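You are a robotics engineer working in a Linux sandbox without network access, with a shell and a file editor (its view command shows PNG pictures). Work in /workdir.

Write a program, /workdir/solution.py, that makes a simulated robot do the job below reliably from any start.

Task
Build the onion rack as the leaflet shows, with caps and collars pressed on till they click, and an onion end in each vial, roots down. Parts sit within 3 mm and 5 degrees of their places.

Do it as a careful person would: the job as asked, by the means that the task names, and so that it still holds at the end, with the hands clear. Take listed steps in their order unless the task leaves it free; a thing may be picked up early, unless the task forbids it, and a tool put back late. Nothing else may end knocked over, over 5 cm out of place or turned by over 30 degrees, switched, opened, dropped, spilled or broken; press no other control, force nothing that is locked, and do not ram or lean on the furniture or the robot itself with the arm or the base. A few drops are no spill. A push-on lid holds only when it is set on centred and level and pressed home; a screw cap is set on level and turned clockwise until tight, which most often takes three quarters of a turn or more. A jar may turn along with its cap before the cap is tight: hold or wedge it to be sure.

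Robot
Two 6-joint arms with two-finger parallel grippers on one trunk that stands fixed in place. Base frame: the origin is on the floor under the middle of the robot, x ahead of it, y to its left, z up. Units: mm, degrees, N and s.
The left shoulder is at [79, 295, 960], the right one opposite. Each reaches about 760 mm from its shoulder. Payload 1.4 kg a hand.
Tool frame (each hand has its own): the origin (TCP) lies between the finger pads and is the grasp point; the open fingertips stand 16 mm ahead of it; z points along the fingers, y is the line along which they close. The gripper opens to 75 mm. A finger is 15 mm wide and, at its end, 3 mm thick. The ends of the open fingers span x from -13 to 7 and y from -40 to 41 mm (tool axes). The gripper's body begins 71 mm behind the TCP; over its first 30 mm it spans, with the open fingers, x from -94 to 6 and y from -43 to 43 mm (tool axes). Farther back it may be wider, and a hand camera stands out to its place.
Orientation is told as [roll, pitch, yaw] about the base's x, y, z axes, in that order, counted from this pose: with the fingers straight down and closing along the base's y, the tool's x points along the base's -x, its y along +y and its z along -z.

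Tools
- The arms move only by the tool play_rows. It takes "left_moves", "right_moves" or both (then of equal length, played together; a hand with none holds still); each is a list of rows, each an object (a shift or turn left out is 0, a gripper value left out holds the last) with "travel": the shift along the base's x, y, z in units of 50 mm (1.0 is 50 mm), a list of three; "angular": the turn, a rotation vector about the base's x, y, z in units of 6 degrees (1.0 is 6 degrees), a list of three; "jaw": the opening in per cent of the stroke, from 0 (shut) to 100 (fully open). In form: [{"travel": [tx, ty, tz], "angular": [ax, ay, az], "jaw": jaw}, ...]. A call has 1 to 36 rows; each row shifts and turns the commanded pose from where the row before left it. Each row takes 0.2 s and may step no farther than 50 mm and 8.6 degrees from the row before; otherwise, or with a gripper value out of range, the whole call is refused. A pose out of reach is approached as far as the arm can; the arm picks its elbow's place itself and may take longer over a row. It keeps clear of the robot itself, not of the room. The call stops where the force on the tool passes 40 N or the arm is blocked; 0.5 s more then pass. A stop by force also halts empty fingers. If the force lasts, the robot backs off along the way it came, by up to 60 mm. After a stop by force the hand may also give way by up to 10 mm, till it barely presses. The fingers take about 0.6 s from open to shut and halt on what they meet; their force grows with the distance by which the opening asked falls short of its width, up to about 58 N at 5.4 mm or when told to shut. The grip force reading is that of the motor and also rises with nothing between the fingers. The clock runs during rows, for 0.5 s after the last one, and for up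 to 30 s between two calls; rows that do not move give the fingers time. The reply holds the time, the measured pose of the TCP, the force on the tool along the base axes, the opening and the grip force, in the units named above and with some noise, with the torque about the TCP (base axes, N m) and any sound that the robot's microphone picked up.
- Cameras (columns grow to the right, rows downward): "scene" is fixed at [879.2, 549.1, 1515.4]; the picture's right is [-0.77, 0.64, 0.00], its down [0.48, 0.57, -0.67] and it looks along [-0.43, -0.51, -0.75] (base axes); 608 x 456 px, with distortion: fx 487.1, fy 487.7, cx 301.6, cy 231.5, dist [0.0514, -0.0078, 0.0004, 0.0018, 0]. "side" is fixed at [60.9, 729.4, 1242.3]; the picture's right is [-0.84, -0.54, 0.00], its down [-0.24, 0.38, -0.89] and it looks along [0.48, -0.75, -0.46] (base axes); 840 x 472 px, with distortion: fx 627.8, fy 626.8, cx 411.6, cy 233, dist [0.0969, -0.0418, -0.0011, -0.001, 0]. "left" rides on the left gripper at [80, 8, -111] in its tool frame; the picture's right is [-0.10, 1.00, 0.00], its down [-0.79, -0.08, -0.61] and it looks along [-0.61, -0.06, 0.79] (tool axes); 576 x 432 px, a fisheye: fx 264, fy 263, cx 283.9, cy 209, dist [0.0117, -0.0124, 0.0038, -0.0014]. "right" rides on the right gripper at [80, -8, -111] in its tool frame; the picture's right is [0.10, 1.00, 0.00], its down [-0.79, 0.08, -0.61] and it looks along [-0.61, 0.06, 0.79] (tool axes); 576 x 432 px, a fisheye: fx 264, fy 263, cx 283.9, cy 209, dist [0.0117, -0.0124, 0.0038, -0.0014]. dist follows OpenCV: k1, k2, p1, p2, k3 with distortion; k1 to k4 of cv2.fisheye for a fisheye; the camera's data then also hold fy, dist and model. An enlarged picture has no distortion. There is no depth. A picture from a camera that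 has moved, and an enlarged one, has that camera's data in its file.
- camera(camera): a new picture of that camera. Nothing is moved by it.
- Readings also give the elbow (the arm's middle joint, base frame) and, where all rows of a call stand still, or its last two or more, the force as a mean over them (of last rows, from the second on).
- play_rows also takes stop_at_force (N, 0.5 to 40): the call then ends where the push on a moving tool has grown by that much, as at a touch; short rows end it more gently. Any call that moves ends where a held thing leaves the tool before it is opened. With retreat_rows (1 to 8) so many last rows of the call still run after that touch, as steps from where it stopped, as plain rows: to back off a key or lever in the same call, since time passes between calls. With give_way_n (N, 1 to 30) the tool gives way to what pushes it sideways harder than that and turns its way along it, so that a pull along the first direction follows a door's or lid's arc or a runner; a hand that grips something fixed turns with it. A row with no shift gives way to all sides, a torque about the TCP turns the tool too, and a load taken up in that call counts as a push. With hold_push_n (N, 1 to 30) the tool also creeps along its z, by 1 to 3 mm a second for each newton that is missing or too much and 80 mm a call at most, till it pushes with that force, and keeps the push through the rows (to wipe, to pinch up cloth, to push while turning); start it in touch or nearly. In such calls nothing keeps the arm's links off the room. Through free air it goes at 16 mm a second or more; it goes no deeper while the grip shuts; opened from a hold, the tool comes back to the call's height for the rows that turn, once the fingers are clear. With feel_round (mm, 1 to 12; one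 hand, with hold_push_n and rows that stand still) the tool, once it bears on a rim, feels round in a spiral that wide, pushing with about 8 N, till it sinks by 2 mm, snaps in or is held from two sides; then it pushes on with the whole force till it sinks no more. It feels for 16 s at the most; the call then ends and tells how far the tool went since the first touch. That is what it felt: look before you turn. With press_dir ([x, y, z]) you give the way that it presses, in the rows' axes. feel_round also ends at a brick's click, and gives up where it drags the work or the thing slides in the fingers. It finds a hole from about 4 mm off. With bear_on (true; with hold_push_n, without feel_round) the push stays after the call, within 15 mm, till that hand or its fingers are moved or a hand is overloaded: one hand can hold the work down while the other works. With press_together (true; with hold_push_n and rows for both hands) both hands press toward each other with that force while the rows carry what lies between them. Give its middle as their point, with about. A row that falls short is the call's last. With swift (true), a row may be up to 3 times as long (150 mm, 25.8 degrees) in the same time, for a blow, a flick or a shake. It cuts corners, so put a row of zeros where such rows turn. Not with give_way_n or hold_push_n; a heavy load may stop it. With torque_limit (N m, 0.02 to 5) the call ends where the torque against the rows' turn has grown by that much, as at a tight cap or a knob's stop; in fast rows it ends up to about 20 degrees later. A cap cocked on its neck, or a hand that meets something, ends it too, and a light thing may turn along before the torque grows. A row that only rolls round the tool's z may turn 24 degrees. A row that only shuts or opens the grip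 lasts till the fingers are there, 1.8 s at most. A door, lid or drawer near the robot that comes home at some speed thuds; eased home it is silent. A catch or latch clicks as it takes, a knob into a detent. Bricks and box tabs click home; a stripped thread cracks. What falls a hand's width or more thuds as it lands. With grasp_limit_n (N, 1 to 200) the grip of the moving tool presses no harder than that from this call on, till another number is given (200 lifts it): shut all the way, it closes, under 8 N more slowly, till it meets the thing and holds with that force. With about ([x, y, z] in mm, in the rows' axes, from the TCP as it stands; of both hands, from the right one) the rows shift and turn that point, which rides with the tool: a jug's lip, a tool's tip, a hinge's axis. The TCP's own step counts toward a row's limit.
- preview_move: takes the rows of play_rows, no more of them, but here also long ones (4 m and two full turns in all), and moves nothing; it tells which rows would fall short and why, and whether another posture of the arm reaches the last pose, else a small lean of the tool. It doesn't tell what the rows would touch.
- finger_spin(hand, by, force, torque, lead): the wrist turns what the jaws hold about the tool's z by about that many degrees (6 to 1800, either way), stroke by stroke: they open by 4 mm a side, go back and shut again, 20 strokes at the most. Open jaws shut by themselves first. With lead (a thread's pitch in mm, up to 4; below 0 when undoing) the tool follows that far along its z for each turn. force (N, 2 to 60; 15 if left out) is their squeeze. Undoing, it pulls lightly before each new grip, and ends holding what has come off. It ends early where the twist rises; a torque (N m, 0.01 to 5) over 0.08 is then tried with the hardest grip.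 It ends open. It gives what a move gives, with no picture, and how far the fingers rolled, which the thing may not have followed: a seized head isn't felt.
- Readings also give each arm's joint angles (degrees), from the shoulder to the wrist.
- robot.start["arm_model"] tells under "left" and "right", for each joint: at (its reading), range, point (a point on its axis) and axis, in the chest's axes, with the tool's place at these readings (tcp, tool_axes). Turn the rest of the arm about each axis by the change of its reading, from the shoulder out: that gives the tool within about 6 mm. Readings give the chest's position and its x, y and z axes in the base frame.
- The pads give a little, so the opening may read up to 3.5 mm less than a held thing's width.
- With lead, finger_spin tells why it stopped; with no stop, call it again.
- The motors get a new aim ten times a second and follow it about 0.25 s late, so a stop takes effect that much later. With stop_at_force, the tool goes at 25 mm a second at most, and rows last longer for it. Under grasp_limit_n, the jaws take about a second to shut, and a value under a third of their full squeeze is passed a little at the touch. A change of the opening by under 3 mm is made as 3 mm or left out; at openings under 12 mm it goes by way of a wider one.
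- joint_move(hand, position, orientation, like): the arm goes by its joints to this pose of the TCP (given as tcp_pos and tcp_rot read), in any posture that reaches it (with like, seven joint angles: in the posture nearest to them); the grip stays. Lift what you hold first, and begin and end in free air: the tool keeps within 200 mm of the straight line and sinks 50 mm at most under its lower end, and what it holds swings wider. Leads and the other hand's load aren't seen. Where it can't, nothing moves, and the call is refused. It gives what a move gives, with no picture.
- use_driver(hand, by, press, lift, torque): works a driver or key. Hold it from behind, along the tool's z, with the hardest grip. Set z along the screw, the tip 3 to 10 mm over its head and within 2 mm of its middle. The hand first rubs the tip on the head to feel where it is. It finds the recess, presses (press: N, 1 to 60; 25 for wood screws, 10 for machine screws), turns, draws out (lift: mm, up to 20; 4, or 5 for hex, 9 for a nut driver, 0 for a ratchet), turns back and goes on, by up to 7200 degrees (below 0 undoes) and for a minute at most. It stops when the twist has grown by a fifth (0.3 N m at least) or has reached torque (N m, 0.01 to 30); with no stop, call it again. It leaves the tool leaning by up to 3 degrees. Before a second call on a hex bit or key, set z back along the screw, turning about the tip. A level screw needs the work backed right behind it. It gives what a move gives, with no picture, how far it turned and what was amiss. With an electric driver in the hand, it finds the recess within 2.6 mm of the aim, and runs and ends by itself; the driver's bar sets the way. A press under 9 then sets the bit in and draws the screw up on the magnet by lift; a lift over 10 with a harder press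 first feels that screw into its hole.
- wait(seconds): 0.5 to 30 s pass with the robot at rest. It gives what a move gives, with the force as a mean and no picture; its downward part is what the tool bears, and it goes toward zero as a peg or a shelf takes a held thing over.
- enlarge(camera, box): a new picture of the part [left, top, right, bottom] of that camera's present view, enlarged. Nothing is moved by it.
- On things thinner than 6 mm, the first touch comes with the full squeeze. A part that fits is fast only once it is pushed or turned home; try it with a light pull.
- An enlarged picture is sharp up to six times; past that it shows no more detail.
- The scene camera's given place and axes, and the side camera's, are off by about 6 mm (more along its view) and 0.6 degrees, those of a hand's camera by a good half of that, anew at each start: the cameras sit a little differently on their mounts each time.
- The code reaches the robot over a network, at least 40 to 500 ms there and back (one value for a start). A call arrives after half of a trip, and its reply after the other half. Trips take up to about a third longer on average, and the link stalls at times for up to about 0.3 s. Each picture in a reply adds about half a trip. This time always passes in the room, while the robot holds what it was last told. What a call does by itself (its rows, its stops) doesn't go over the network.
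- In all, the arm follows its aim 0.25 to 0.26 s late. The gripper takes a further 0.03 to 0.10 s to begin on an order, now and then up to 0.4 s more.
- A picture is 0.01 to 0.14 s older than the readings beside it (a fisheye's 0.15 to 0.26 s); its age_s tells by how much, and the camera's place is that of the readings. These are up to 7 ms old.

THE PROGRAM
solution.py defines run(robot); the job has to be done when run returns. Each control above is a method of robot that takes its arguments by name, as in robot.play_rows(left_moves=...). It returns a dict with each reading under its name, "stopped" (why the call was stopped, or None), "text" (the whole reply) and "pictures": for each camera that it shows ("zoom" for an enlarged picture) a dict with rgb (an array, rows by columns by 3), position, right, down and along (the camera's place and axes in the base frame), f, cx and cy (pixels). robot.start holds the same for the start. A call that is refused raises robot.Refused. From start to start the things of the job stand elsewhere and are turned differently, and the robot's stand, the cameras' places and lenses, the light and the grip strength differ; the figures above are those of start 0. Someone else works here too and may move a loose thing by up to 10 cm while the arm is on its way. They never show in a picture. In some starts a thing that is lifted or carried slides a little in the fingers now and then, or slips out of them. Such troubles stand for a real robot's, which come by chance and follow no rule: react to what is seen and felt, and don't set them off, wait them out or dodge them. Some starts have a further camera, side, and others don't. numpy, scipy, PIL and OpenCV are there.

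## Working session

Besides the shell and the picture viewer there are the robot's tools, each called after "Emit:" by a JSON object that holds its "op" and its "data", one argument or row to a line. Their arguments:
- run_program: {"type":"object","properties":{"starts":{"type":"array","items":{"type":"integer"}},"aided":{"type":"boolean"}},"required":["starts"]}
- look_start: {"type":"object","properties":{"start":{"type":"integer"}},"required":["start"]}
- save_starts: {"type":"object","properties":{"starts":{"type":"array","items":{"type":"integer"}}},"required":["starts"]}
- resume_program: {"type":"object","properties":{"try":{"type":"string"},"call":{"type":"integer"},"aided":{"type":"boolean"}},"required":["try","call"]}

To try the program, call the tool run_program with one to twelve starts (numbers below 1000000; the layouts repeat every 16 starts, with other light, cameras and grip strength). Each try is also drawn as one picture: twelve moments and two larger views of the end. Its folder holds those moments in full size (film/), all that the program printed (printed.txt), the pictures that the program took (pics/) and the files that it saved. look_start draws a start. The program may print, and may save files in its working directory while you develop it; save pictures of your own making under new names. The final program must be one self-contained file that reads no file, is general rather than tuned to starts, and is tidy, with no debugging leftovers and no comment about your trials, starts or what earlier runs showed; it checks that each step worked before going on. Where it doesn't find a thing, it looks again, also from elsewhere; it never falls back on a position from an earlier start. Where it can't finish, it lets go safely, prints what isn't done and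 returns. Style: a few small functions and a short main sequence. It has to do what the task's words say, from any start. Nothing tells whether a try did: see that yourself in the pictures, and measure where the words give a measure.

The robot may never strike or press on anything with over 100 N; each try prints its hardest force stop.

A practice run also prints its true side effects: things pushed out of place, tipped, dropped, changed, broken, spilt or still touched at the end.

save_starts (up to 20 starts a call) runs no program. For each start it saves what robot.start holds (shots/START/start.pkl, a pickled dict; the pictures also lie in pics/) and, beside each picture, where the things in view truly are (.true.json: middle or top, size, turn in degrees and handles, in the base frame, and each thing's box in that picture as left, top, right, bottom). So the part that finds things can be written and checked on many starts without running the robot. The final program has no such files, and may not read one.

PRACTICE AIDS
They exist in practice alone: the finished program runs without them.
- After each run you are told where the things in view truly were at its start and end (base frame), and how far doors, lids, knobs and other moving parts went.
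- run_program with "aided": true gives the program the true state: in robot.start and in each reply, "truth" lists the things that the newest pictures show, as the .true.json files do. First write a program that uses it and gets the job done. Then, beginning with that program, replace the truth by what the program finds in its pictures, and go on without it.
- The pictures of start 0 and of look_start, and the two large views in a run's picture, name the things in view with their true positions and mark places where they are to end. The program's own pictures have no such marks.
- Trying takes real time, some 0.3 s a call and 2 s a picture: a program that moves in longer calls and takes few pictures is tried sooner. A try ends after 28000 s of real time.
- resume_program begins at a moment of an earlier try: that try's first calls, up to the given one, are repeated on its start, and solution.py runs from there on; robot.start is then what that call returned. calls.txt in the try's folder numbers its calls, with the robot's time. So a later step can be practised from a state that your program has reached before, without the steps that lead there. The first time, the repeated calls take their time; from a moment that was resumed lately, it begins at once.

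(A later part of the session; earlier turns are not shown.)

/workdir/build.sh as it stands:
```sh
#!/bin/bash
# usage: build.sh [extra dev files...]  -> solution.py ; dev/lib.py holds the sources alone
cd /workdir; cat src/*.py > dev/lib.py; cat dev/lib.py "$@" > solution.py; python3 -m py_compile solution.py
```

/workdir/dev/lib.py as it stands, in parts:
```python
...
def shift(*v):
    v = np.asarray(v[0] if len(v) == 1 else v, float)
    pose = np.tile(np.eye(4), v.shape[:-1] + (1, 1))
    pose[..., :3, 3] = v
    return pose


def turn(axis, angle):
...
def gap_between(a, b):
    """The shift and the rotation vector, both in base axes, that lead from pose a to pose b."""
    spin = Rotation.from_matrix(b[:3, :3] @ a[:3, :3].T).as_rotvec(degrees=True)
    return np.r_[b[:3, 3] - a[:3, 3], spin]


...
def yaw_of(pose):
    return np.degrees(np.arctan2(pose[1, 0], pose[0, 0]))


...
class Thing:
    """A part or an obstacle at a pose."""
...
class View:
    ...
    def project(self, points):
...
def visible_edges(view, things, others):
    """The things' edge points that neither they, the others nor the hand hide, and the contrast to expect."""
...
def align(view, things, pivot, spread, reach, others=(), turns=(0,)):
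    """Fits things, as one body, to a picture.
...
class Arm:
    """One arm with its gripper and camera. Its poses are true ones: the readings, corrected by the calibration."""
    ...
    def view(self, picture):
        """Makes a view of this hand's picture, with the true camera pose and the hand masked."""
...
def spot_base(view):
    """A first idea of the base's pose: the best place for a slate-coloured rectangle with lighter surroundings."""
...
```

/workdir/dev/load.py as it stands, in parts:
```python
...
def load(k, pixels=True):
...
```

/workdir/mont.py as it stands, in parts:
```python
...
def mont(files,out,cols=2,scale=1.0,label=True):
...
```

```bash
cd /workdir && cat src/3_vision.py src/4_arm.py src/5_survey.py
```

```text
# ---------------------------------------------------------------- pictures

def sample(image, pixels, outside=None):
    """The image's values at pixel positions of any shape."""
    flat = pixels.reshape(-1, 2).astype(np.float32)
    grid = np.vstack([flat, np.zeros((-len(flat) % 1024, 2), np.float32)]).reshape(-1, 1024, 2)
    border = cv2.BORDER_REPLICATE if outside is None else cv2.BORDER_CONSTANT
    values = cv2.remap(image, grid, None, cv2.INTER_LINEAR, borderMode=border, borderValue=outside or 0)
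    return values.reshape(-1, *image.shape[2:])[:len(flat)].reshape(*pixels.shape[:-1], *image.shape[2:])


class View:
    """A hand camera's picture, wide or enlarged, with the camera's pose and a map of what the hand hides."""

    def __init__(self, picture):
        self.rgb = picture['rgb']
        self.focal = np.array([picture['f'], picture.get('fy', picture['f'])])
        self.centre = np.array([picture['cx'], picture['cy']])
        self.fisheye = picture['dist'] if picture.get('model') == 'fisheye' else None
        self.pose = frame(np.array([picture['right'], picture['down'], picture['along']]).T, picture['position'])
        self.tone = cv2.GaussianBlur(np.sqrt(self.rgb.astype(np.float32) + 4), (0, 0), 0.8)
        self.blind = np.zeros(self.rgb.shape[:2], np.float32)
        if self.fisheye is not None:
            rows, columns = np.indices(self.blind.shape)
            self.blind[np.hypot(columns - self.centre[0], rows - self.centre[1]) > 1.06 * self.focal[0]] = 1

    @property
    def eye(self):
        return self.pose[:3, 3]

    def project(self, points):
        p = (np.asarray(points, float) - self.eye) @ self.pose[:3, :3]
        if self.fisheye is None:
            return p[..., :2] / np.maximum(p[..., 2:], 1) * self.focal + self.centre
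        radius = np.hypot(p[..., 0], p[..., 1]) + 1e-9
        angle = np.minimum(np.arctan2(radius, p[..., 2]), 1.5)
        bent = angle * np.polyval([*self.fisheye[3::-1], 1], angle ** 2)
        return p[..., :2] * (bent / radius)[..., None] * self.focal + self.centre

    def cover(self, points):
        """Marks the convex hull of the points as hidden."""
        hull = cv2.convexHull(np.clip(self.project(points), -3000, 3000).astype(np.int32))
        cv2.fillConvexPoly(self.blind, hull, 1)
        cv2.polylines(self.blind, [hull], True, 1, 2 + int(self.focal[0] / 100))

    def shows(self, pixels):
        return sample(self.blind, pixels, outside=1) < 0.01

    def edge_pixels(self, points, directions):
        """Where edge points fall in the picture, and the unit vectors across the edges there."""
        pixels = self.project(points)
        along = self.project(points + 0.1 * directions) - pixels
        return pixels, along[:, ::-1] * [-1, 1] / (norm(along, axis=1, keepdims=True) + 1e-9)

    def slopes(self, blur):
        tone = cv2.GaussianBlur(self.tone, (0, 0), blur)
        return cv2.Sobel(tone, -1, 1, 0) * (blur / 4), cv2.Sobel(tone, -1, 0, 1) * (blur / 4)

    def nearest_edges(self, pixels, across, reach, strong):
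        """How far across each expected edge the picture's edge lies, and how clear it is, from 0 to 1."""
        steps = np.arange(-reach - 1.5, reach + 1.51, 0.5)
        lines = pixels[:, None] + steps[:, None] * across[:, None]
        along = across[:, None, ::-1] * [-1, 1] * max(1, self.focal[0] / 500)
        profile = sum(sample(self.tone, lines + k * along) for k in (-1, 0, 1)) / 3
        slope, steps = norm(profile[:, 2:] - profile[:, :-2], axis=2), steps[1:-1]
        peak = np.pad((slope[:, 1:-1] >= slope[:, 2:]) & (slope[:, 1:-1] > slope[:, :-2]), ((0, 0), (1, 1)))
        merit = peak * np.minimum(slope, 1.5 * strong) * np.exp(-0.5 * (steps / (0.6 * reach)) ** 2)
        best, row = np.clip(merit.argmax(1), 1, len(steps) - 2), np.arange(len(pixels))
        a, b, c = (slope[row, best + k] for k in (-1, 0, 1))
        offset = steps[best] + 0.5 * np.clip(0.5 * (a - c) / (a - 2 * b + c - 1e-9), -1, 1)
        return offset, np.minimum(b / strong[:, 0], 1) * peak[row, best]


def visible_edges(view, things, others):
    """The things' edge points that neither they, the others nor the hand hide, and the contrast to expect."""
    found = []
    for thing in things:
        points, directions = thing.edges(view.eye)
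        shown = view.shows(view.project(points))
        for other in (*things, *others):
            if other is not thing:
                shown &= ~other.hides(view.eye, points, -0.15 if other in things else 1.5)
        found.append((points[shown], directions[shown], np.full((shown.sum(), 1), FAINT.get(thing.kind, 0.4))))
    return (np.vstack(column) for column in zip(*found))


FAINT = {'vial': 0.12}


def align(view, things, pivot, spread, reach, others=(), turns=(0,)):
    """Fits things, as one body, to a picture.

    They may shift and turn about the pivot pose's axes by about spread (three mm, three degrees); they are looked
    for within reach mm and at the given turns about the pivot's z. Returns the motion that puts them right and
    the share of their edges that the picture then confirms.
    """
    spread = np.array(spread, float)
    scale = view.focal[0] / np.mean([norm(thing.middle - view.eye) for thing in things])
    stride = max(1.5, reach * scale / 12)

    def motion(x):
        return pivot @ twist(x * spread) @ inv(pivot)

    def look(x):
        move = motion(x)
        points, directions, strong = visible_edges(
            view, [Thing(thing.kind, move @ thing.pose, thing.solids) for thing in things], others)
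        if len(points) < 12:
            raise Trouble('out of sight')
        pixels, across = view.edge_pixels(points, directions)
        rates = [view.project(carry(motion(x + 0.01 * e) @ inv(move), points)) - pixels for e in np.eye(6)]
        return pixels, across, strong, np.stack(rates, 2) / 0.01

    try:
        x = best_start(view, look, [np.r_[np.zeros(5), angle / spread[5]] for angle in turns], reach * scale, stride)
        for width in np.geomspace(max(4, 2.5 * stride), 2, 7):
            pixels, across, strong, rates = look(x)
            offset, clear = view.nearest_edges(pixels, across, width, strong)
            rates, step = np.einsum('ni,nik->nk', across, rates), np.zeros(6)
            for _ in range(8):
                weight = 4 * clear / (1 + ((offset - rates @ step) / max(0.45, 0.15 * width)) ** 2) ** 2
                step = np.linalg.solve(rates.T @ (weight[:, None] * rates) + np.eye(6), rates.T @ (weight * offset) - x)
            x = x + step
    except Trouble:
        return np.eye(4), 0.0
    close = np.abs(offset - rates @ step) < max(0.8, 0.3 * scale)
    return motion(x), float(np.mean(close * clear))


def best_start(view, look, starts, reach, stride):
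    """Slides the expected edges over the picture and gives the parameters at which most of them meet an edge."""
    slope_u, slope_v = view.slopes(max(1, 0.6 * stride))
    steps = stride * np.arange(-np.ceil(reach / stride), np.ceil(reach / stride) + 1)
    slides = np.stack(np.meshgrid(steps, steps), -1).reshape(-1, 2)
    best = (-np.inf, None)
    for x in starts:
        pixels, across, strong, rates = look(x)
        at = pixels + slides[:, None]
        du, dv = sample(slope_u, at), sample(slope_v, at)
        cu, cv = across[:, :1], across[:, 1:]
        contrast = norm(du * cu + dv * cv, axis=2) - norm(dv * cu - du * cv, axis=2)
        merit = (np.clip(contrast / strong[:, 0] / 2, -1, 1) * view.shows(at)).mean(1)
        merit *= 1 - 0.1 * (norm(slides, axis=1) / (reach + stride)) ** 2
        if merit.max() > best[0]:
            rates = rates.reshape(-1, 6)
            wanted = np.tile(slides[merit.argmax()], len(pixels))
            best = (merit.max(), x + np.linalg.solve(rates.T @ rates + len(pixels) * stride ** 2 * np.eye(6), rates.T @ wanted))
    return best[1]


# ---------------------------------------------------------------- the arms

UPPER, FORE, WRIST = 264.0, np.array([245.0, 0, 60]), 74.0
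TOOL = turn('y', 90) @ shift(44, 0, 166.3)
FRICTION = np.array([0.25, 0.8, 0.55, 0.45, 0.5, 0.45])
FULL_GAP = 75.0
FINGERTIP = np.array([6.0, 1.5, 16.0])
# A finger's corners as (x, distance from its pad, z) in tool axes.
FINGER = np.array([(x, y, z) for x, thick, z in [(6.5, 2.5, 16), (-6.5, 2.5, 16), (7, 6, -10), (-29, 6, -10),
                                                 (7, 23, -52), (-60, 16, -38), (7, 23, -62), (-98, 23, -50)]
                   for y in (0, thick)])


def hand_pieces(gap):
    """The corners of the two fingers and of the gripper's body in tool axes."""
    fingers = [(FINGER + [0, gap / 2, 0]) * [1, side, 1] for side in (-1, 1)]
    half = max(45, gap / 2 + 25)
    return fingers + [np.array([(x, y, z) for x in (8, -98) for y in np.linspace(-half, half, 7) for z in (-58, -88)])]


def forward(q):
    """The tool's pose, seen from the shoulder's foot, for the joint angles."""
    a, b, c, d, e, f = np.moveaxis(q, -1, 0)
    return (turn('z', a) @ shift(20, 0, 0) @ turn('y', b) @ shift(0, 0, UPPER) @ turn('y', c - 90) @ shift(FORE)
            @ turn('y', d) @ shift(WRIST, 0, 0) @ turn('z', e) @ turn('x', f) @ TOOL)


def inverse(pose):
    """The joint angles for tool poses, and how many degrees each pose is inside the arm's limits."""
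    hand = pose @ inv(TOOL)
    a = np.degrees(np.arctan2(hand[..., 1, 3], hand[..., 0, 3]))
    hand = turn('z', -a) @ hand
    pitch = np.arctan2(-hand[..., 2, 0], hand[..., 0, 0])
    e, f = np.degrees([np.arcsin(np.clip(hand[..., 1, 0], -1, 1)), np.arctan2(-hand[..., 1, 2], hand[..., 1, 1])])
    out, up = hand[..., 0, 3] - 20 - WRIST * np.cos(pitch), hand[..., 2, 3] + WRIST * np.sin(pitch)
    span, fore = np.hypot(out, up), norm(FORE)
    bend = np.degrees(np.arccos(np.clip((span ** 2 - UPPER ** 2 - fore ** 2) / (2 * UPPER * fore), -1, 1)))
    lean = np.arccos(np.clip((UPPER ** 2 + span ** 2 - fore ** 2) / (2 * UPPER * span), -1, 1))
    b, c = np.degrees(np.arctan2(out, up) - lean), bend + np.degrees(np.arctan2(FORE[2], FORE[0]))
    d = np.degrees(pitch) - (b + c - 90)
    slack = np.min([bend - 8 - np.maximum(span - UPPER - fore, 0), 150 - c, 88 - abs(d), 88 - abs(e), 118 - abs(f),
                    100 - b, b + 45, 100 - abs(a)], axis=0)
    return np.stack([a, b, c, d, e, f], -1), slack


class Arm:
    """One arm with its gripper and camera. Its poses are true ones: the readings, corrected by the calibration."""

    def __init__(self, robot, side):
        self.robot, self.side, self.sign = robot, side, 1 if side == 'left' else -1
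        start = robot.start
        joints = np.array(start['arm_model'][side]['point']) + start['chest position']
        self.shoulder = shift(*joints[0, :2], joints[1, 2])
        self.foot, self.zero, self.flex, self.fix = self.shoulder, np.zeros(6), np.eye(4), np.eye(4)
        self.reply, self.jaw, self.lag = start, 100.0, np.zeros(6)
        self.aim = self.reading
        self.given_mount = inv(self.reading) @ View(start['pictures'][side]).pose
        self.mount = self.given_mount
        self.sightings = []

    @property
    def reading(self):
        roll, pitch, yaw = self.reply[self.side + '_tcp_rot']
        return shift(self.reply[self.side + '_tcp_pos']) @ turn('z', yaw) @ turn('y', pitch) @ turn('x', roll) \
            @ turn('y', 180)

    @property
    def gap(self):
        return self.reply[self.side + '_finger_gap']

    @property
    def pose(self):
        return self.true(self.joints(self.reading))

    def joints(self, reading):
        return inverse(inv(self.shoulder) @ reading)[0]

    def true(self, q):
        return self.fix @ self.foot @ forward(q + self.zero) @ self.flex

    def solve(self, pose):
        q, slack = inverse(inv(self.fix @ self.foot) @ pose @ inv(self.flex))
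        return q - self.zero, slack - 1

    def play(self, path, jaw=None, **options):
        """Sends the arm through joint angles, a row each, and tells whether it got through without a stop."""
        rows = []
        self.jaw = self.jaw if jaw is None else float(np.clip(100 * jaw / FULL_GAP, 0, 100))
        for aim in self.shoulder @ forward(np.array(path)):
            step = gap_between(self.aim, aim)
            count = int(max(norm(step[:3]) / 48, norm(step[3:]) / 8.3)) + 1
            rows += [{'travel': list(step[:3] / count / 50), 'angular': list(step[3:] / count / 6), 'jaw': self.jaw}] * count
            self.aim = aim
        for first in range(0, len(rows), 36):
            self.reply = self.robot.play_rows(**{self.side + '_moves': rows[first:first + 36]}, **options)
            if self.reply['stopped'] or 'short by' in self.reply['text']:
                self.aim = self.reading
                return False
        return True

    def glide(self, pose, pace=30.0, straight=False, **options):
        """Moves to a pose by about pace mm a row, easing in and out, in a line or by the joints."""
        here, (goal, _) = self.pose, self.solve(pose)
        step = gap_between(here, pose)
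        count = int(max(norm(step[:3]) / pace, norm(step[3:]) * 5 / pace) * 1.4) + 2
        shares = (1 - np.cos(np.linspace(0, np.pi, count + 1)[1:])) / 2
        if straight:
            path = self.solve(np.array([displaced(here, share * step) for share in shares]))[0]
        else:
            path = goal + np.outer(1 - shares, self.joints(self.reading) - goal)
        return self.play(path, **options)

    def view(self, picture):
        """Makes a view of this hand's picture, with the true camera pose and the hand masked."""
        view = View(picture)
        view.q = self.joints(view.pose @ inv(self.given_mount))
        view.pose = self.true(view.q) @ self.mount
        for piece in hand_pieces(self.gap):
            view.cover(carry(view.pose @ inv(self.mount), piece))
        return view

    def look(self, points=None, margin=12):
        """Takes a wide picture, or an enlarged one round the points."""
        if points is None:
            return self.view(self.robot.camera(camera=self.side)['pictures'][self.side])
        wide = View(self.robot.start['pictures'][self.side])
        wide.pose = self.pose @ self.mount
        pixels, size = wide.project(points), np.array(wide.rgb.shape[1::-1])
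        half = np.clip(np.ptp(pixels, axis=0).max() / 2 + margin, 50, 170)
        centre = np.clip((pixels.min(0) + pixels.max(0)) / 2, half, size - half)
        box = [int(edge) for edge in (*(centre - half), *(centre + half))]
        return self.view(self.robot.enlarge(camera=self.side, box=box)['pictures']['zoom'])

    def find_fingertips(self):
        """Corrects the camera's place on the hand from where it sees the two open fingertips."""
        tips = np.array([(FINGERTIP + [0, self.gap / 2, 0]) * [1, side, 1] for side in (-1, 1)])
        view = self.look(carry(self.pose, tips), 25)
        view.pose = self.given_mount
        bright = ndimage.gaussian_filter(view.rgb.max(2).astype(float), 0.8)
        seen = []
        for u, v in view.project(tips).astype(int):
            half = int(0.085 * view.focal[0])
            left, top = max(u - half, 0), max(v - half, 0)
            patch = bright[top:v + half, left:u + half]
            labels, _ = ndimage.label(patch < np.percentile(patch, [3, 60]) @ [0.6, 0.4])
            rows, columns = np.nonzero(labels == np.bincount(labels[-1], labels[-1] > 0).argmax())
            seen.append([left + columns[rows <= rows.min() + 0.004 * view.focal[0]].mean(), top + rows.min() - 0.5])
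        fit = least_squares(lambda x: (view.project(tips + x) - seen).ravel(), np.zeros(3))
        if np.abs(fit.fun).max() > 0.007 * view.focal[0] or norm(fit.x) > 16:
            return False
        self.mount = shift(-fit.x) @ self.given_mount
        return True

    def calibrate(self, base):
        """Fits the joints' zero errors to all sightings of the base; its pose is taken as known only roughly."""
        q, seen = (np.array(column) for column in zip(*self.sightings))
        spread = np.r_[[1, 1, 1.5, 3, 3, 3], [1.5] * 3, [0.6] * 3, [40, 40, 10, 0.01, 0.01, 10]]

        def misfit(x):
            x = x * spread
            cameras = self.shoulder @ forward(q + x[:6]) @ twist(x[6:12]) @ self.mount
            errors = np.array([gap_between(a, b) for a, b in zip(cameras, displaced(base, x[12:]) @ seen)])
            return np.r_[(errors / [1.5, 1.5, 1.5, 0.3, 0.3, 0.3]).ravel(), x / spread]

        fit = least_squares(misfit, np.zeros(18), loss='soft_l1')
        x = fit.x * spread
        self.zero, self.flex, self.fix = x[:6], twist(x[6:12]), np.eye(4)
        self.foot = base @ inv(displaced(base, x[12:])) @ self.shoulder
        return np.abs(fit.fun[:-18]).reshape(-1, 6).max(1)


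# ---------------------------------------------------------------- finding things

def colours(view):
    """Redness, greenness and brightness of each pixel, as logarithms relative to the table top."""
    if not hasattr(view, 'colours'):
        r, g, b = np.moveaxis(np.log(cv2.GaussianBlur(view.rgb.astype(np.float32), (0, 0), 1.0) + 6), 2, 0)
        channels = np.dstack([r - b, g - (r + b) / 2, (r + g + b) / 3])
        pixels = view.project(grid((400, 620), (-420, 350), 10, TABLE))
        values = sample(channels, pixels)[view.shows(pixels)]
        view.colours = channels - np.median(values[values[:, 2] >= np.percentile(values[:, 2], 40)], axis=0)
    return view.colours


def grid(xs, ys, step, z):
    x, y = np.meshgrid(np.arange(*xs, step), np.arange(*ys, step), indexing='ij')
    return np.dstack([x, y, np.full(x.shape, z)])


def spot_base(view):
    """A first idea of the base's pose: the best place for a slate-coloured rectangle with lighter surroundings."""
    points = grid((200, 800), (-450, 400), 5, TABLE + 22)
    pixels = view.project(points)
    red, _, bright = np.moveaxis(sample(colours(view), pixels), 2, 0)
    slate = (((red < -0.2) & (bright < -0.3)) - 0.4) * view.shows(pixels)
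    best = (-np.inf,)
    for yaw in range(0, 180, 5):
        distance = Thing('base', turn('z', yaw)).distance(grid((-190, 191), (-190, 191), 5, 14) * [1, 1, 1])
        merit = cv2.filter2D(slate, -1, (distance <= 0) - 0.7 * (distance > 10) * (distance < 30), borderType=0)
        best = max(best, (merit.max(), yaw, *points.reshape(-1, 3)[merit.argmax()]))
    return shift(*best[2:4], TABLE) @ turn('z', best[1])


def sight_base(arm, view, base, rough):
    """Fits the base to a picture and, where that succeeds, keeps the sighting for the arm's calibration."""
    thing = Thing('base', base)
    for spread, reach, turns in rough * [([15, 15, 15, 4, 4, 4], 45, range(-9, 10, 3))] + [([6, 6, 6, 1, 1, 1], 12, [0])]:
        move, share = align(view, [thing], shift(thing.middle), spread, reach, turns=turns)
        thing.pose = move @ thing.pose
    if share > 0.6:
        arm.sightings.append((view.q, inv(thing.pose) @ view.pose))
    return share


def viewpoint(arm, target, heading, pitch, distance, aside=0):
    """The tool's pose at which the hand camera sees the target well above the fingers."""
    pose = tool_pose([0, 0, 0], heading, pitch)
    sight = pose[:3, :3] @ [-0.3, aside, 0.95]
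    return shift(target - distance * sight / norm(sight) - pose[:3, :3] @ arm.mount[:3, 3]) @ pose
```

View /workdir/start0/pics/000_scene.png

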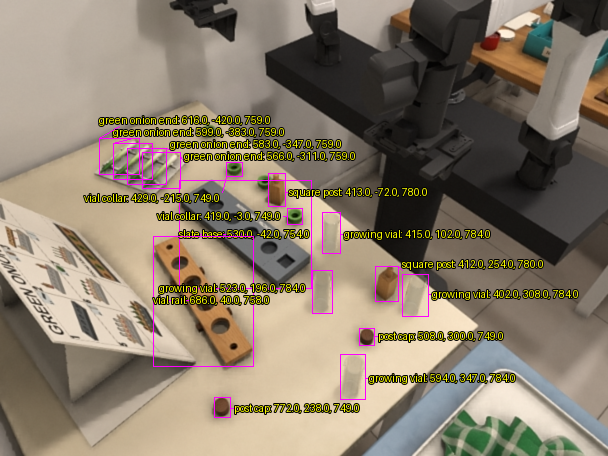

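```bash
cd /workdir && cat dev/logger.py dev/load.py dev/cal2.py dev/exp2.py dev/exp3.py mont.py lib_truth.py; ls runs runs/*/ | head -80
```

```text
import cv2, pickle as _pk, time as _tm
class Logged:
    """Development wrapper: keeps every call and reply (without pixels)."""
    def __init__(s, robot):
        s._r = robot; s.start = robot.start; s.Refused = robot.Refused; s.n = 0
        s._f = open('log.pkl', 'wb'); s._put('start', {}, robot.start)
    def _put(s, name, kw, r):
        r = dict(r); r['pictures'] = {c: {**{k: v for k, v in p.items() if k != 'rgb'}, 'png': cv2.imencode('.png', p['rgb'])[1]} for c, p in r.get('pictures', {}).items()}
        _pk.dump((s.n, name, kw, r), s._f); s._f.flush()
    def note(s, **kw):
        _pk.dump((s.n, 'note', kw, {}), s._f); s._f.flush()
    def __getattr__(s, name):
        def call(**kw):
            s.n += 1
            r = getattr(s._r, name)(**kw); s._put(name, kw, r); return r
        return call
import cv2, pickle, glob, os, numpy as np
from PIL import Image
def rundir(k):
    return sorted(glob.glob(f'/workdir/runs/{k}*'))[0] if isinstance(k,str) else sorted(glob.glob(f'/workdir/runs/{k:03d}_*'))[0]
def load(k, pixels=True):
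    d=rundir(k); out=[]; cnt={}
    with open(d+'/log.pkl','rb') as f:
        while True:
            try: n,name,kw,r=pickle.load(f)
            except EOFError: break
            if pixels:
                for c,p in r.get('pictures',{}).items():
                    if 'png' in p: p['rgb']=cv2.imdecode(p['png'],1)
                    else:
                        k=cnt.get(c,0); cnt[c]=k+1
                        p['rgb']=np.array(Image.open(sorted(glob.glob(f'{d}/pics/*_{c}.png'))[k]).convert('RGB'))
            out.append((n,name,kw,r))
    return out
import sys,pickle
from fit0 import *
from scipy.optimize import least_squares
np.set_printoptions(precision=2,suppress=True,linewidth=160)
for key in sys.argv[1:]:
  st,res=pickle.load(open(f'cal_{key}.pkl','rb'))
  for side in('left','right'):
    K=Kin(st,side); D=[d for d in res if d['side']==side and d['good']>.75]
    prev=K.at
    for d in D:
        d['qr'],_=K.ik(d['rd'],np.radians(d['q'])); d['dir']=np.sign(d['qr']-prev); prev=d['qr']
        T,pts,axs=K.fk(d['qr'],True)
        coms=[(pts[1]+pts[2])/2,(pts[2]+pts[3])/2,(pts[3]+T[:3,3])/2]; ms=[1.5,1.0,1.2]
        d['tau']=np.array([sum(np.cross(c-pts[j],[0,0,-9.81*m])@axs[j] for k,(c,m) in enumerate(zip(coms,ms)) if k+1>=min(j,3))/1000 for j in range(6)])
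    for terms in (['off'],['off','mount'],['off','mount','base'],['off','mount','sag'],['off','mount','sag','back'],['off','mount','sag','back','base'],['off','mount','sag','back','base','gain']):
        def f(x):
            p={k:x[6*i:6*i+6] for i,k in enumerate(terms)}; z=np.zeros(6); out=[]
            for d in D:
                q=d['qr']+np.radians(p['off']+p.get('sag',z)*d['tau']*.1+p.get('back',z)*d['dir']+p.get('gain',z)*(d['qr']-K.at))
                m=p.get('mount',z); b=p.get('base',z)
                c=np.array([500,0,750.]); Rb=rotv(np.radians(b[:3]*[0,0,1]))
                T=pose(Rb,c-Rb@c+b[3:])@K.fk(q)@pose(rotv(np.radians(m[:3])),m[3:])
                out.append(np.r_[T[:3,3]-d['true'][:3,3],np.degrees(logr(T[:3,:3]@d['true'][:3,:3].T))*4])
            return np.r_[np.ravel(out),x*.1]
        s=least_squares(f,np.zeros(6*len(terms)),loss='soft_l1'); r=s.fun[:6*len(D)].reshape(-1,6)
        print(key,side,len(D),terms,'rms',np.sqrt((r**2).mean(0))/[1,1,1,4,4,4])
        if len(terms) in(2,5): print('     ',*[f'{k}{s.x[6*i:6*i+6]}' for i,k in enumerate(terms)])
def run(robot):
    robot=Logged(robot); r=robot.start
    rng=np.random.default_rng(1)
    base=[t for t in r['truth'] if t['name']=='slate base'][0]
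    c=np.array(base['centre'])+[0,0,14]
    for side,sg in (('left',1),('right',-1)):
        K=Kin(robot.start,side); cmd=read_pose(robot.start,side); home=cmd.copy()
        n=0
        while n<22:
            R=tool_rot(rng.uniform(-75,20)*sg, rng.uniform(-10,55), rng.uniform(-35,35))
            a=np.radians(rng.uniform(8,27)); b=rng.uniform(-0.45,0.45)
            d=R@np.array([-np.sin(a),b,np.cos(a)]); d/=np.linalg.norm(d)
            cam=c-d*rng.uniform(190,400)
            p=cam-R@np.array([80,8*sg,-111])
            B=pose(R,p)
            if p[2]<880 or cam[2]<890 or p[2]>1050 or p[0]<300 or p[0]>620 or p[1]*sg<-90: continue
            q,e=K.ik(B)
            if e>0.5 or np.min(np.r_[q-K.lim[:,0],K.lim[:,1]-q])<0.1 or q[2]<0.6: continue
            n+=1
            r=robot.play_rows(**{side+'_moves':rows_to(cmd,B,hold=1)}); cmd=B
            if r['stopped']: print(r['text']); return
            robot.note(side=side,cmd=B)
            robot.camera(camera=side)
        robot.play_rows(**{side+'_moves':rows_to(cmd,home)})
def run(robot):
    robot=Logged(robot); r=robot.start
    side='left'; cmd=read_pose(r,side); K=Kin(r,side)
    cams=r['pictures']
    def go(B,**kw):
        nonlocal cmd
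        print(K.ik(B))
        r=robot.play_rows(left_moves=rows_to(cmd,B,hold=3,**kw)); cmd=B
        if r['stopped']: print(r['text'])
        return r
    def zoom(cam,P,half):
        p=robot.camera(camera=cam)['pictures'][cam] if cam in('left','right') else cams[cam]
        X=(np.array(P)-p['position'])@np.array([p['right'],p['down'],p['along']]).T
        if p['model']=='fisheye':
            rr=np.hypot(X[0],X[1]); u=X[:2]/rr*np.arctan2(rr,X[2])*p['f']+[p['cx'],p['cy']]
        else: u=X[:2]/X[2]*p['f']+[p['cx'],p['cy']]
        h=half*p['f']/np.linalg.norm(X); H,W=p['rgb'].shape[:2]
        a=1 if p['model']=='fisheye' else W/H
        robot.enlarge(camera=cam,box=[int(max(0,u[0]-h*a)),int(max(0,u[1]-h)),int(min(W,u[0]+h*a)),int(min(H,u[1]+h))])
    p=np.array([430,230,930.]); d=p+[0,0,80]-cams['side']['position']; d/=np.linalg.norm(d)
    h=np.cross([0,0,1],d); h/=np.linalg.norm(h); z=np.cross(h,d); z*=-np.sign(z[2])
    for jaw in(100,0):
        R=np.array([np.cross(-d,z),-d,z]).T
        r=go(pose(R,p),jaw=jaw); robot.note(what='yview'); zoom('side',p-90*z,170)
    for jaw in(0,100):
        R=np.array([-d,np.cross(z,-d),z]).T
        r=go(pose(R,p),jaw=jaw); robot.note(what='xview'); zoom('side',p-90*z,170)
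    go(pose(tool_rot(0,0),[400,250,950]))
    for jaw in(100,70,40,20,0):
        r=go(cmd,jaw=jaw); robot.note(what='fingers')
        robot.enlarge(camera='left',box=[184,130,384,330])
    r=go(cmd,jaw=100)
    robot.enlarge(camera='right',box=[184,130,384,330])
    for name,c,half in(('post',[412,254,780],55),('cap',[508,300,749],25),('vial',[402,308,784],55),('collar',[419,-3,749],25),('onion',[566,-311,759],80)):
        robot.note(what=name); zoom('side',c,half)
    for name,c,half,hd,pt,off in(('post',[412,254,780],55,0,25,[10,0,110]),('vial',[523,196,784],60,-15,35,[0,0,95]),('cap',[508,300,749],25,20,35,[0,0,120]),('collar',[419,-3,749],30,-30,15,[0,0,120]),('socket',[518,90,768],45,-25,30,[0,0,100])):
        go(pose(tool_rot(hd,pt),np.add(c,off))); robot.note(what=name); zoom('left',c,half)
import sys
from PIL import Image, ImageDraw
def mont(files,out,cols=2,scale=1.0,label=True):
    ims=[Image.open(f).convert('RGB') if isinstance(f,str) else Image.fromarray(f) for f in files]
    ims=[i.resize((int(i.width*scale),int(i.height*scale)),Image.LANCZOS) if scale!=1 else i for i in ims]
    w=max(i.width for i in ims);h=max(i.height for i in ims)
    rows=(len(ims)+cols-1)//cols
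    W=Image.new('RGB',(w*cols,h*rows))
    for j,i in enumerate(ims):
        W.paste(i,((j%cols)*w,(j//cols)*h))
        if label and isinstance(files[j],str): ImageDraw.Draw(W).text(((j%cols)*w+3,(j//cols)*h+3),files[j].split('/')[-1],fill=(255,0,255))
    W.save(out)
if __name__=='__main__':
    mont(sys.argv[4:],sys.argv[1],int(sys.argv[2]),float(sys.argv[3]))
import json,glob,pickle
def truth(i):
    seen=[]
    for f in sorted(glob.glob(f'shots/{i}/pics/*.true.json')):
        for t in json.load(open(f))['things']:
            if not any(t['name']==s['name'] and t['centre']==s['centre'] for s in seen): seen.append(t)
    return sorted(seen,key=lambda t:(t['name'],t['centre'][1]))
runs:
002_start0
003_start0
004_start0
004_start4
005_start0

runs/002_start0/:
calls.txt
film
film.png
pics
printed.txt
solution.py

runs/003_start0/:
calls.txt
film
film.png
pics
printed.txt
solution.py

runs/004_start0/:
calls.txt
film
film.png
log.pkl
pics
printed.txt
solution.py

runs/004_start4/:
calls.txt
film
film.png
log.pkl
pics
printed.txt
solution.py

runs/005_start0/:
calls.txt
film
film.png
log.pkl
pics
printed.txt
solution.py
```

View /workdir/start0/pics/000_left.png

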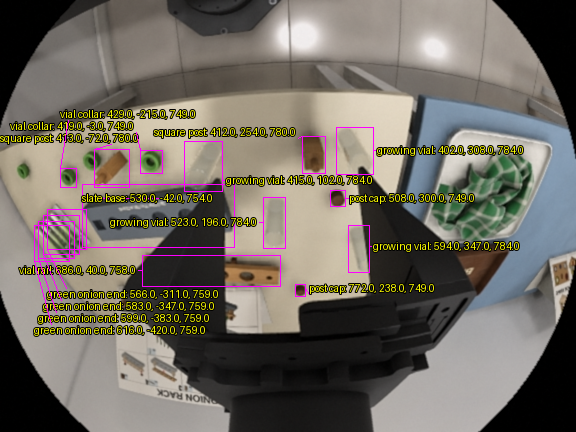

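View /workdir/start0/pics/000_side.png

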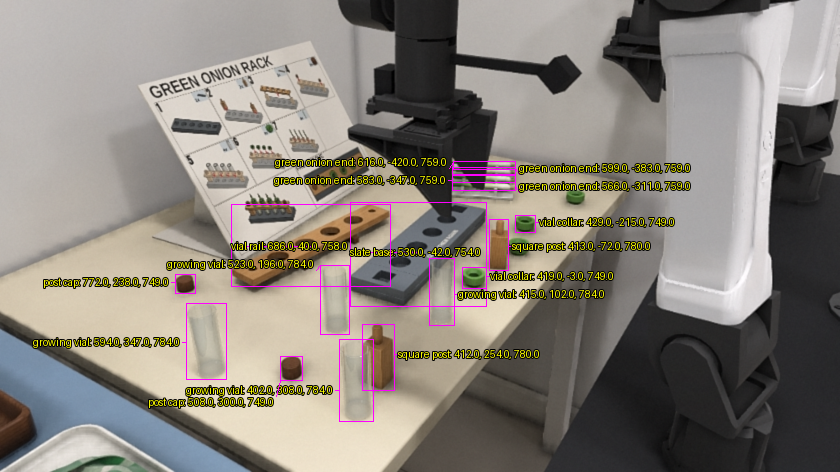

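```bash
cd /workdir && ls runs/002_start0/pics runs/005_start0/pics && ls *.png dev/*.png 2>/dev/null
```

```text
runs/002_start0/pics:
000_left.json
000_left.png
000_right.json
000_right.png
000_scene.json
000_scene.png
000_side.json
000_side.png
001_zoom.json
001_zoom.png
002_zoom.json
002_zoom.png
003_zoom.json
003_zoom.png
004_zoom.json
004_zoom.png
005_zoom.json
005_zoom.png
006_zoom.json
006_zoom.png
007_zoom.json
007_zoom.png
008_zoom.json
008_zoom.png
009_zoom.json
009_zoom.png
010_zoom.json
010_zoom.png
011_zoom.json
011_zoom.png
012_zoom.json
012_zoom.png
013_zoom.json
013_zoom.png
014_zoom.json
014_zoom.png
015_zoom.json
015_zoom.png

runs/005_start0/pics:
000_left.json
000_left.png
000_right.json
000_right.png
000_scene.json
000_scene.png
000_side.json
000_side.png
002_zoom.json
002_zoom.png
004_zoom.json
004_zoom.png
007_zoom.json
007_zoom.png
009_zoom.json
009_zoom.png
013_zoom.json
013_zoom.png
015_zoom.json
015_zoom.png
018_zoom.json
018_zoom.png
020_zoom.json
020_zoom.png
022_zoom.json
022_zoom.png
025_zoom.json
025_zoom.png
026_zoom.json
026_zoom.png
027_zoom.json
027_zoom.png
028_zoom.json
028_zoom.png
029_zoom.json
029_zoom.png
030_zoom.json
030_zoom.png
032_left.json
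032_left.png
033_zoom.json
033_zoom.png
036_left.json
036_left.png
037_zoom.json
037_zoom.png
039_left.json
039_left.png
040_zoom.json
040_zoom.png
043_left.json
043_left.png
044_zoom.json
044_zoom.png
046_left.json
046_left.png
047_zoom.json
047_zoom.png
```

```bash
cd /workdir && python3 mont.py /tmp/m1.png 4 0.6 runs/002_start0/pics/00[1-8]_zoom.png && python3 mont.py /tmp/m2.png 4 0.62 runs/005_start0/pics/0{26,27,28,29,30,33,37,40,44,47,13,22}_zoom.png
```

```text
(no output)
```

View /tmp/m1.png

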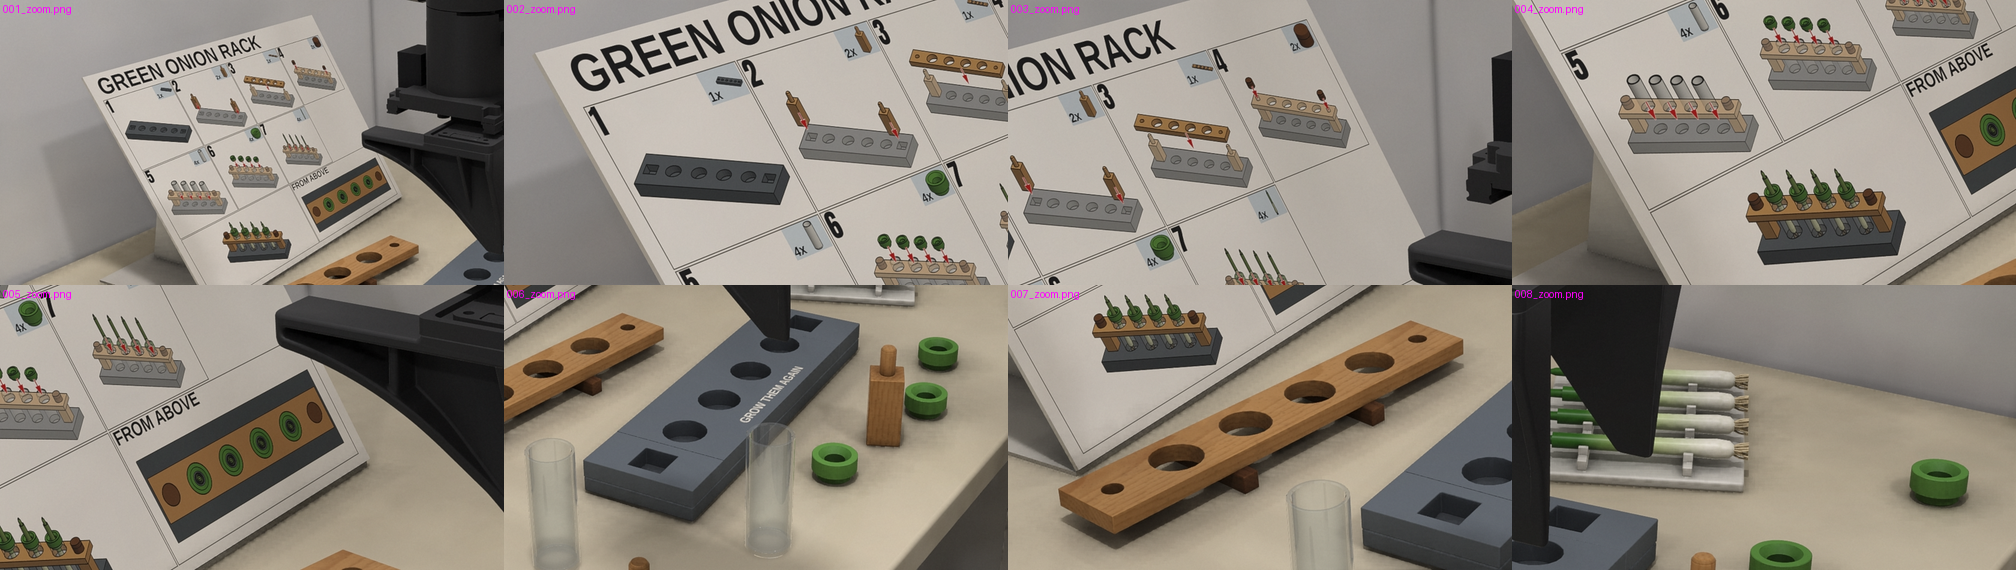

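View /tmp/m2.png

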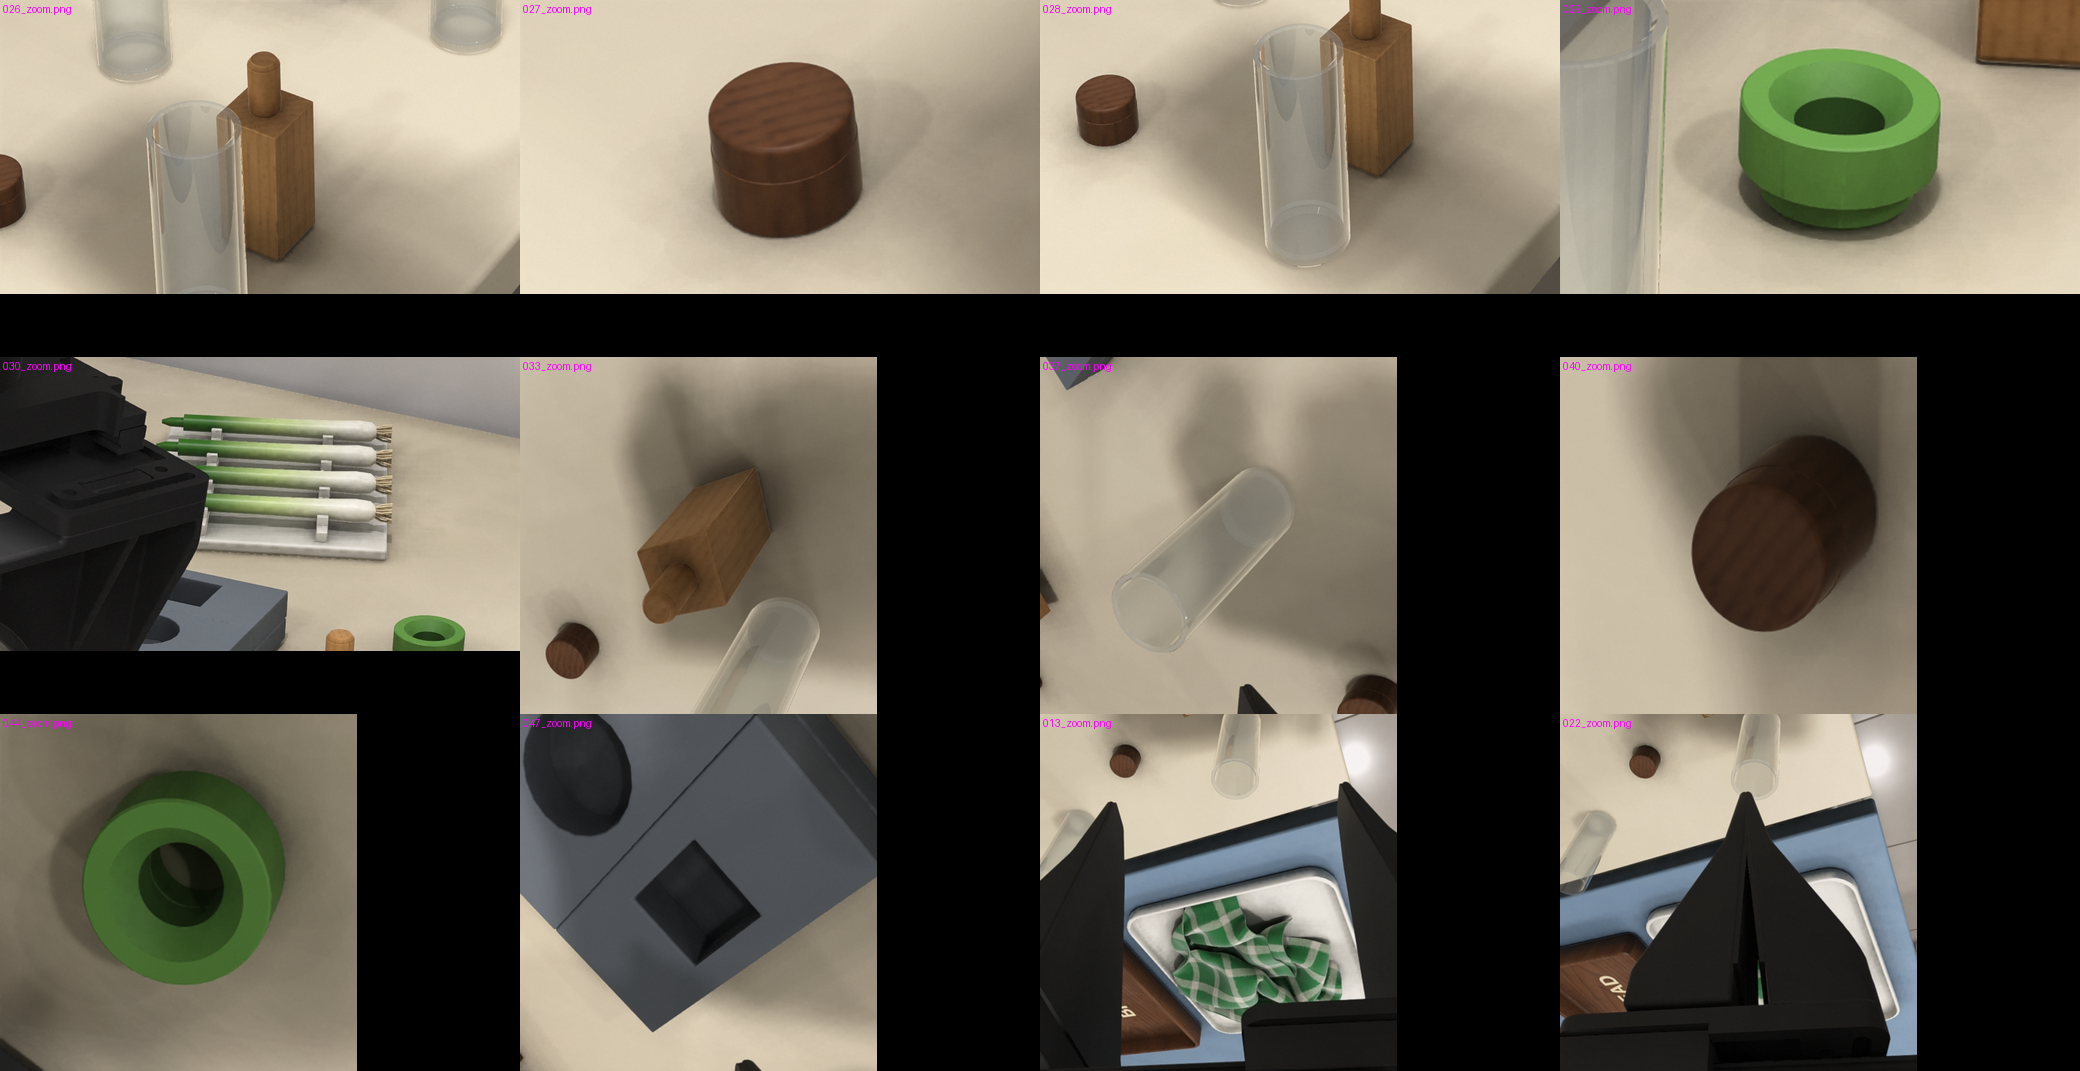

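```bash
cd /workdir && ./build.sh && cat > dev/dbg.py <<'EOF'
"""Offline helpers."""
import sys; sys.path[:0]=['/workdir','/workdir/dev']
from lib import *
from load import load
from mont import mont
np.set_printoptions(precision=2,suppress=True,linewidth=170)
def draw(view,things,others=(),col=(255,0,0),img=None,s=1):
    if img is None:
        img=cv2.resize(view.rgb,None,fx=s,fy=s,interpolation=cv2.INTER_CUBIC)
    pts,_,_=visible_edges(view,things,others)
    for u,v in (view.project(pts)+.5)*s-.5:
        cv2.circle(img,(int(round(u)),int(round(v))),0 if s*view.focal[0]<500 else 1,col,-1)
    return img
class Fake:
    def __init__(s,start): s.start=start
def tpose(t,h):
    return shift(np.array(t['centre'])-[0,0,h/2])@turn('z',t.get('turn',0))
EOF
cat > dev/t_cal.py <<'EOF'
from dbg import *
L=load(sys.argv[1]); side=sys.argv[2]
st=L[0][3]; print([t for t in st['truth'] if t['name']=='slate base'][0])
arm=Arm(Fake(st),side); ims=[]
for n,name,kw,r in L:
    if name=='camera' and kw['camera']==side:
        v=arm.view(r['pictures'][side]); b=spot_base(v)
        th=Thing('base',b); im=draw(v,[th],col=(0,255,0))
        out=[]
        for spread,reach,turns in [([15, 15, 15, 4, 4, 4], 45, range(-9, 10, 3)),([6, 6, 6, 2,2,2], 12, [0]),([6, 6, 6, 2,2,2], 6, [0])]:
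            mv,sh=align(v,[th],shift(th.middle),spread,reach,turns=turns); th.pose=mv@th.pose; out.append(round(sh,2))
        print(n,b[:2,3],round(yaw_of(b)),out,gap_between(b,th.pose))
        ims.append(draw(v,[th],img=im))
mont(ims[:12],'/tmp/m1.png',4,.85)
EOF
cd dev && time python3 t_cal.py 004_start4 left
```

```text
{'name': 'slate base', 'centre': [420.0, -120.0, 754.0], 'size': [310.0, 90.0, 28.0], 'yaw': -88.0, 'tilt': 0, 'foot_top_z': [740.0, 768.0]}
2 [ 430. -170.] 95 [0.53, 0.51, 0.52] [ -4.11 -25.35  20.92  -2.52  -7.3    1.  ]
4 [ 440. -140.] 95 [0.67, 0.71, 0.79] [-8.96  6.5  20.2  -2.76 -1.    0.37]
6 [ 440. -200.] 100 [0.5, 0.51, 0.5] [ -2.58 -11.47   7.11  -2.48  -8.02  -3.89]
8 [ 460. -160.] 115 [0.36, 0.36, 0.41] [  2.69  18.35 -10.08   3.14  -1.    -4.25]
10 [ 440. -140.] 100 [0.92, 0.91, 0.92] [-7.18  1.98 14.2  -3.22 -2.35 -3.97]
12 [ 460. -140.] 105 [0.6, 0.6, 0.6] [ -3.24 -40.5    6.23  -3.55  -8.99  -9.01]
14 [ 430. -145.] 95 [0.93, 0.94, 0.93] [-7.21  2.95 16.57 -4.09 -1.04  0.73]
16 [ 435. -180.] 95 [0.56, 0.56, 0.56] [ -1.72 -14.94  23.86  -3.46   2.84   1.07]
18 [ 435. -150.] 95 [0.45, 0.41, 0.42] [ 2.13  9.58 -2.72  2.14 -5.27  3.14]
20 [ 435. -145.] 100 [0.58, 0.59, 0.61] [ 2.43 -7.58  3.57 -3.97 -6.72 -3.88]
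22 [ 450. -150.] 100 [0.46, 0.46, 0.45] [ 4.07  5.69  2.97  1.87 -1.91  4.63]
24 [ 430. -165.] 95 [0.5, 0.51, 0.51] [-11.02 -20.12  27.51  -4.02   2.06   0.97]
26 [ 445. -140.] 100 [0.74, 0.91, 0.92] [-15.8    5.07  29.75  -4.01  -1.12  -4.79]
28 [ 440. -190.] 100 [0.61, 0.61, 0.59] [-11.83  -6.7   21.66  -3.81  -1.08  -3.99]
30 [ 435. -175.] 100 [0.61, 0.62, 0.59] [ -8.36 -18.54  19.29  -3.32   0.33  -3.66]
32 [ 445. -135.] 100 [0.7, 0.87, 0.85] [-12.19   1.4   22.47  -3.03  -1.5   -4.5 ]
34 [ 465. -220.] 100 [0.48, 0.5, 0.48] [-1.91 -3.34 11.19 -3.21 -0.11 -4.41]
36 [ 495. -310.] 90 [0.34, 0.49, 0.5] [17.57 -6.27 -6.62 -1.42 -3.5   9.45]
38 [ 445. -195.] 95 [0.64, 0.65, 0.64] [-8.25  2.28 17.73 -2.24  0.92  0.43]
40 [ 435. -135.] 95 [0.68, 0.87, 0.87] [-7.02  2.51 17.5  -2.67  0.46  1.12]
42 [ 445. -185.] 95 [0.61, 0.61, 0.61] [-10.4   -4.68  20.61  -2.76  -1.1    0.59]
44 [ 430. -140.] 95 [0.9, 0.91, 0.91] [-1.39 -1.21 13.74 -3.13 -1.53  0.9 ]
real	0m9.848s
user	0m8.876s
sys	0m0.769s
```

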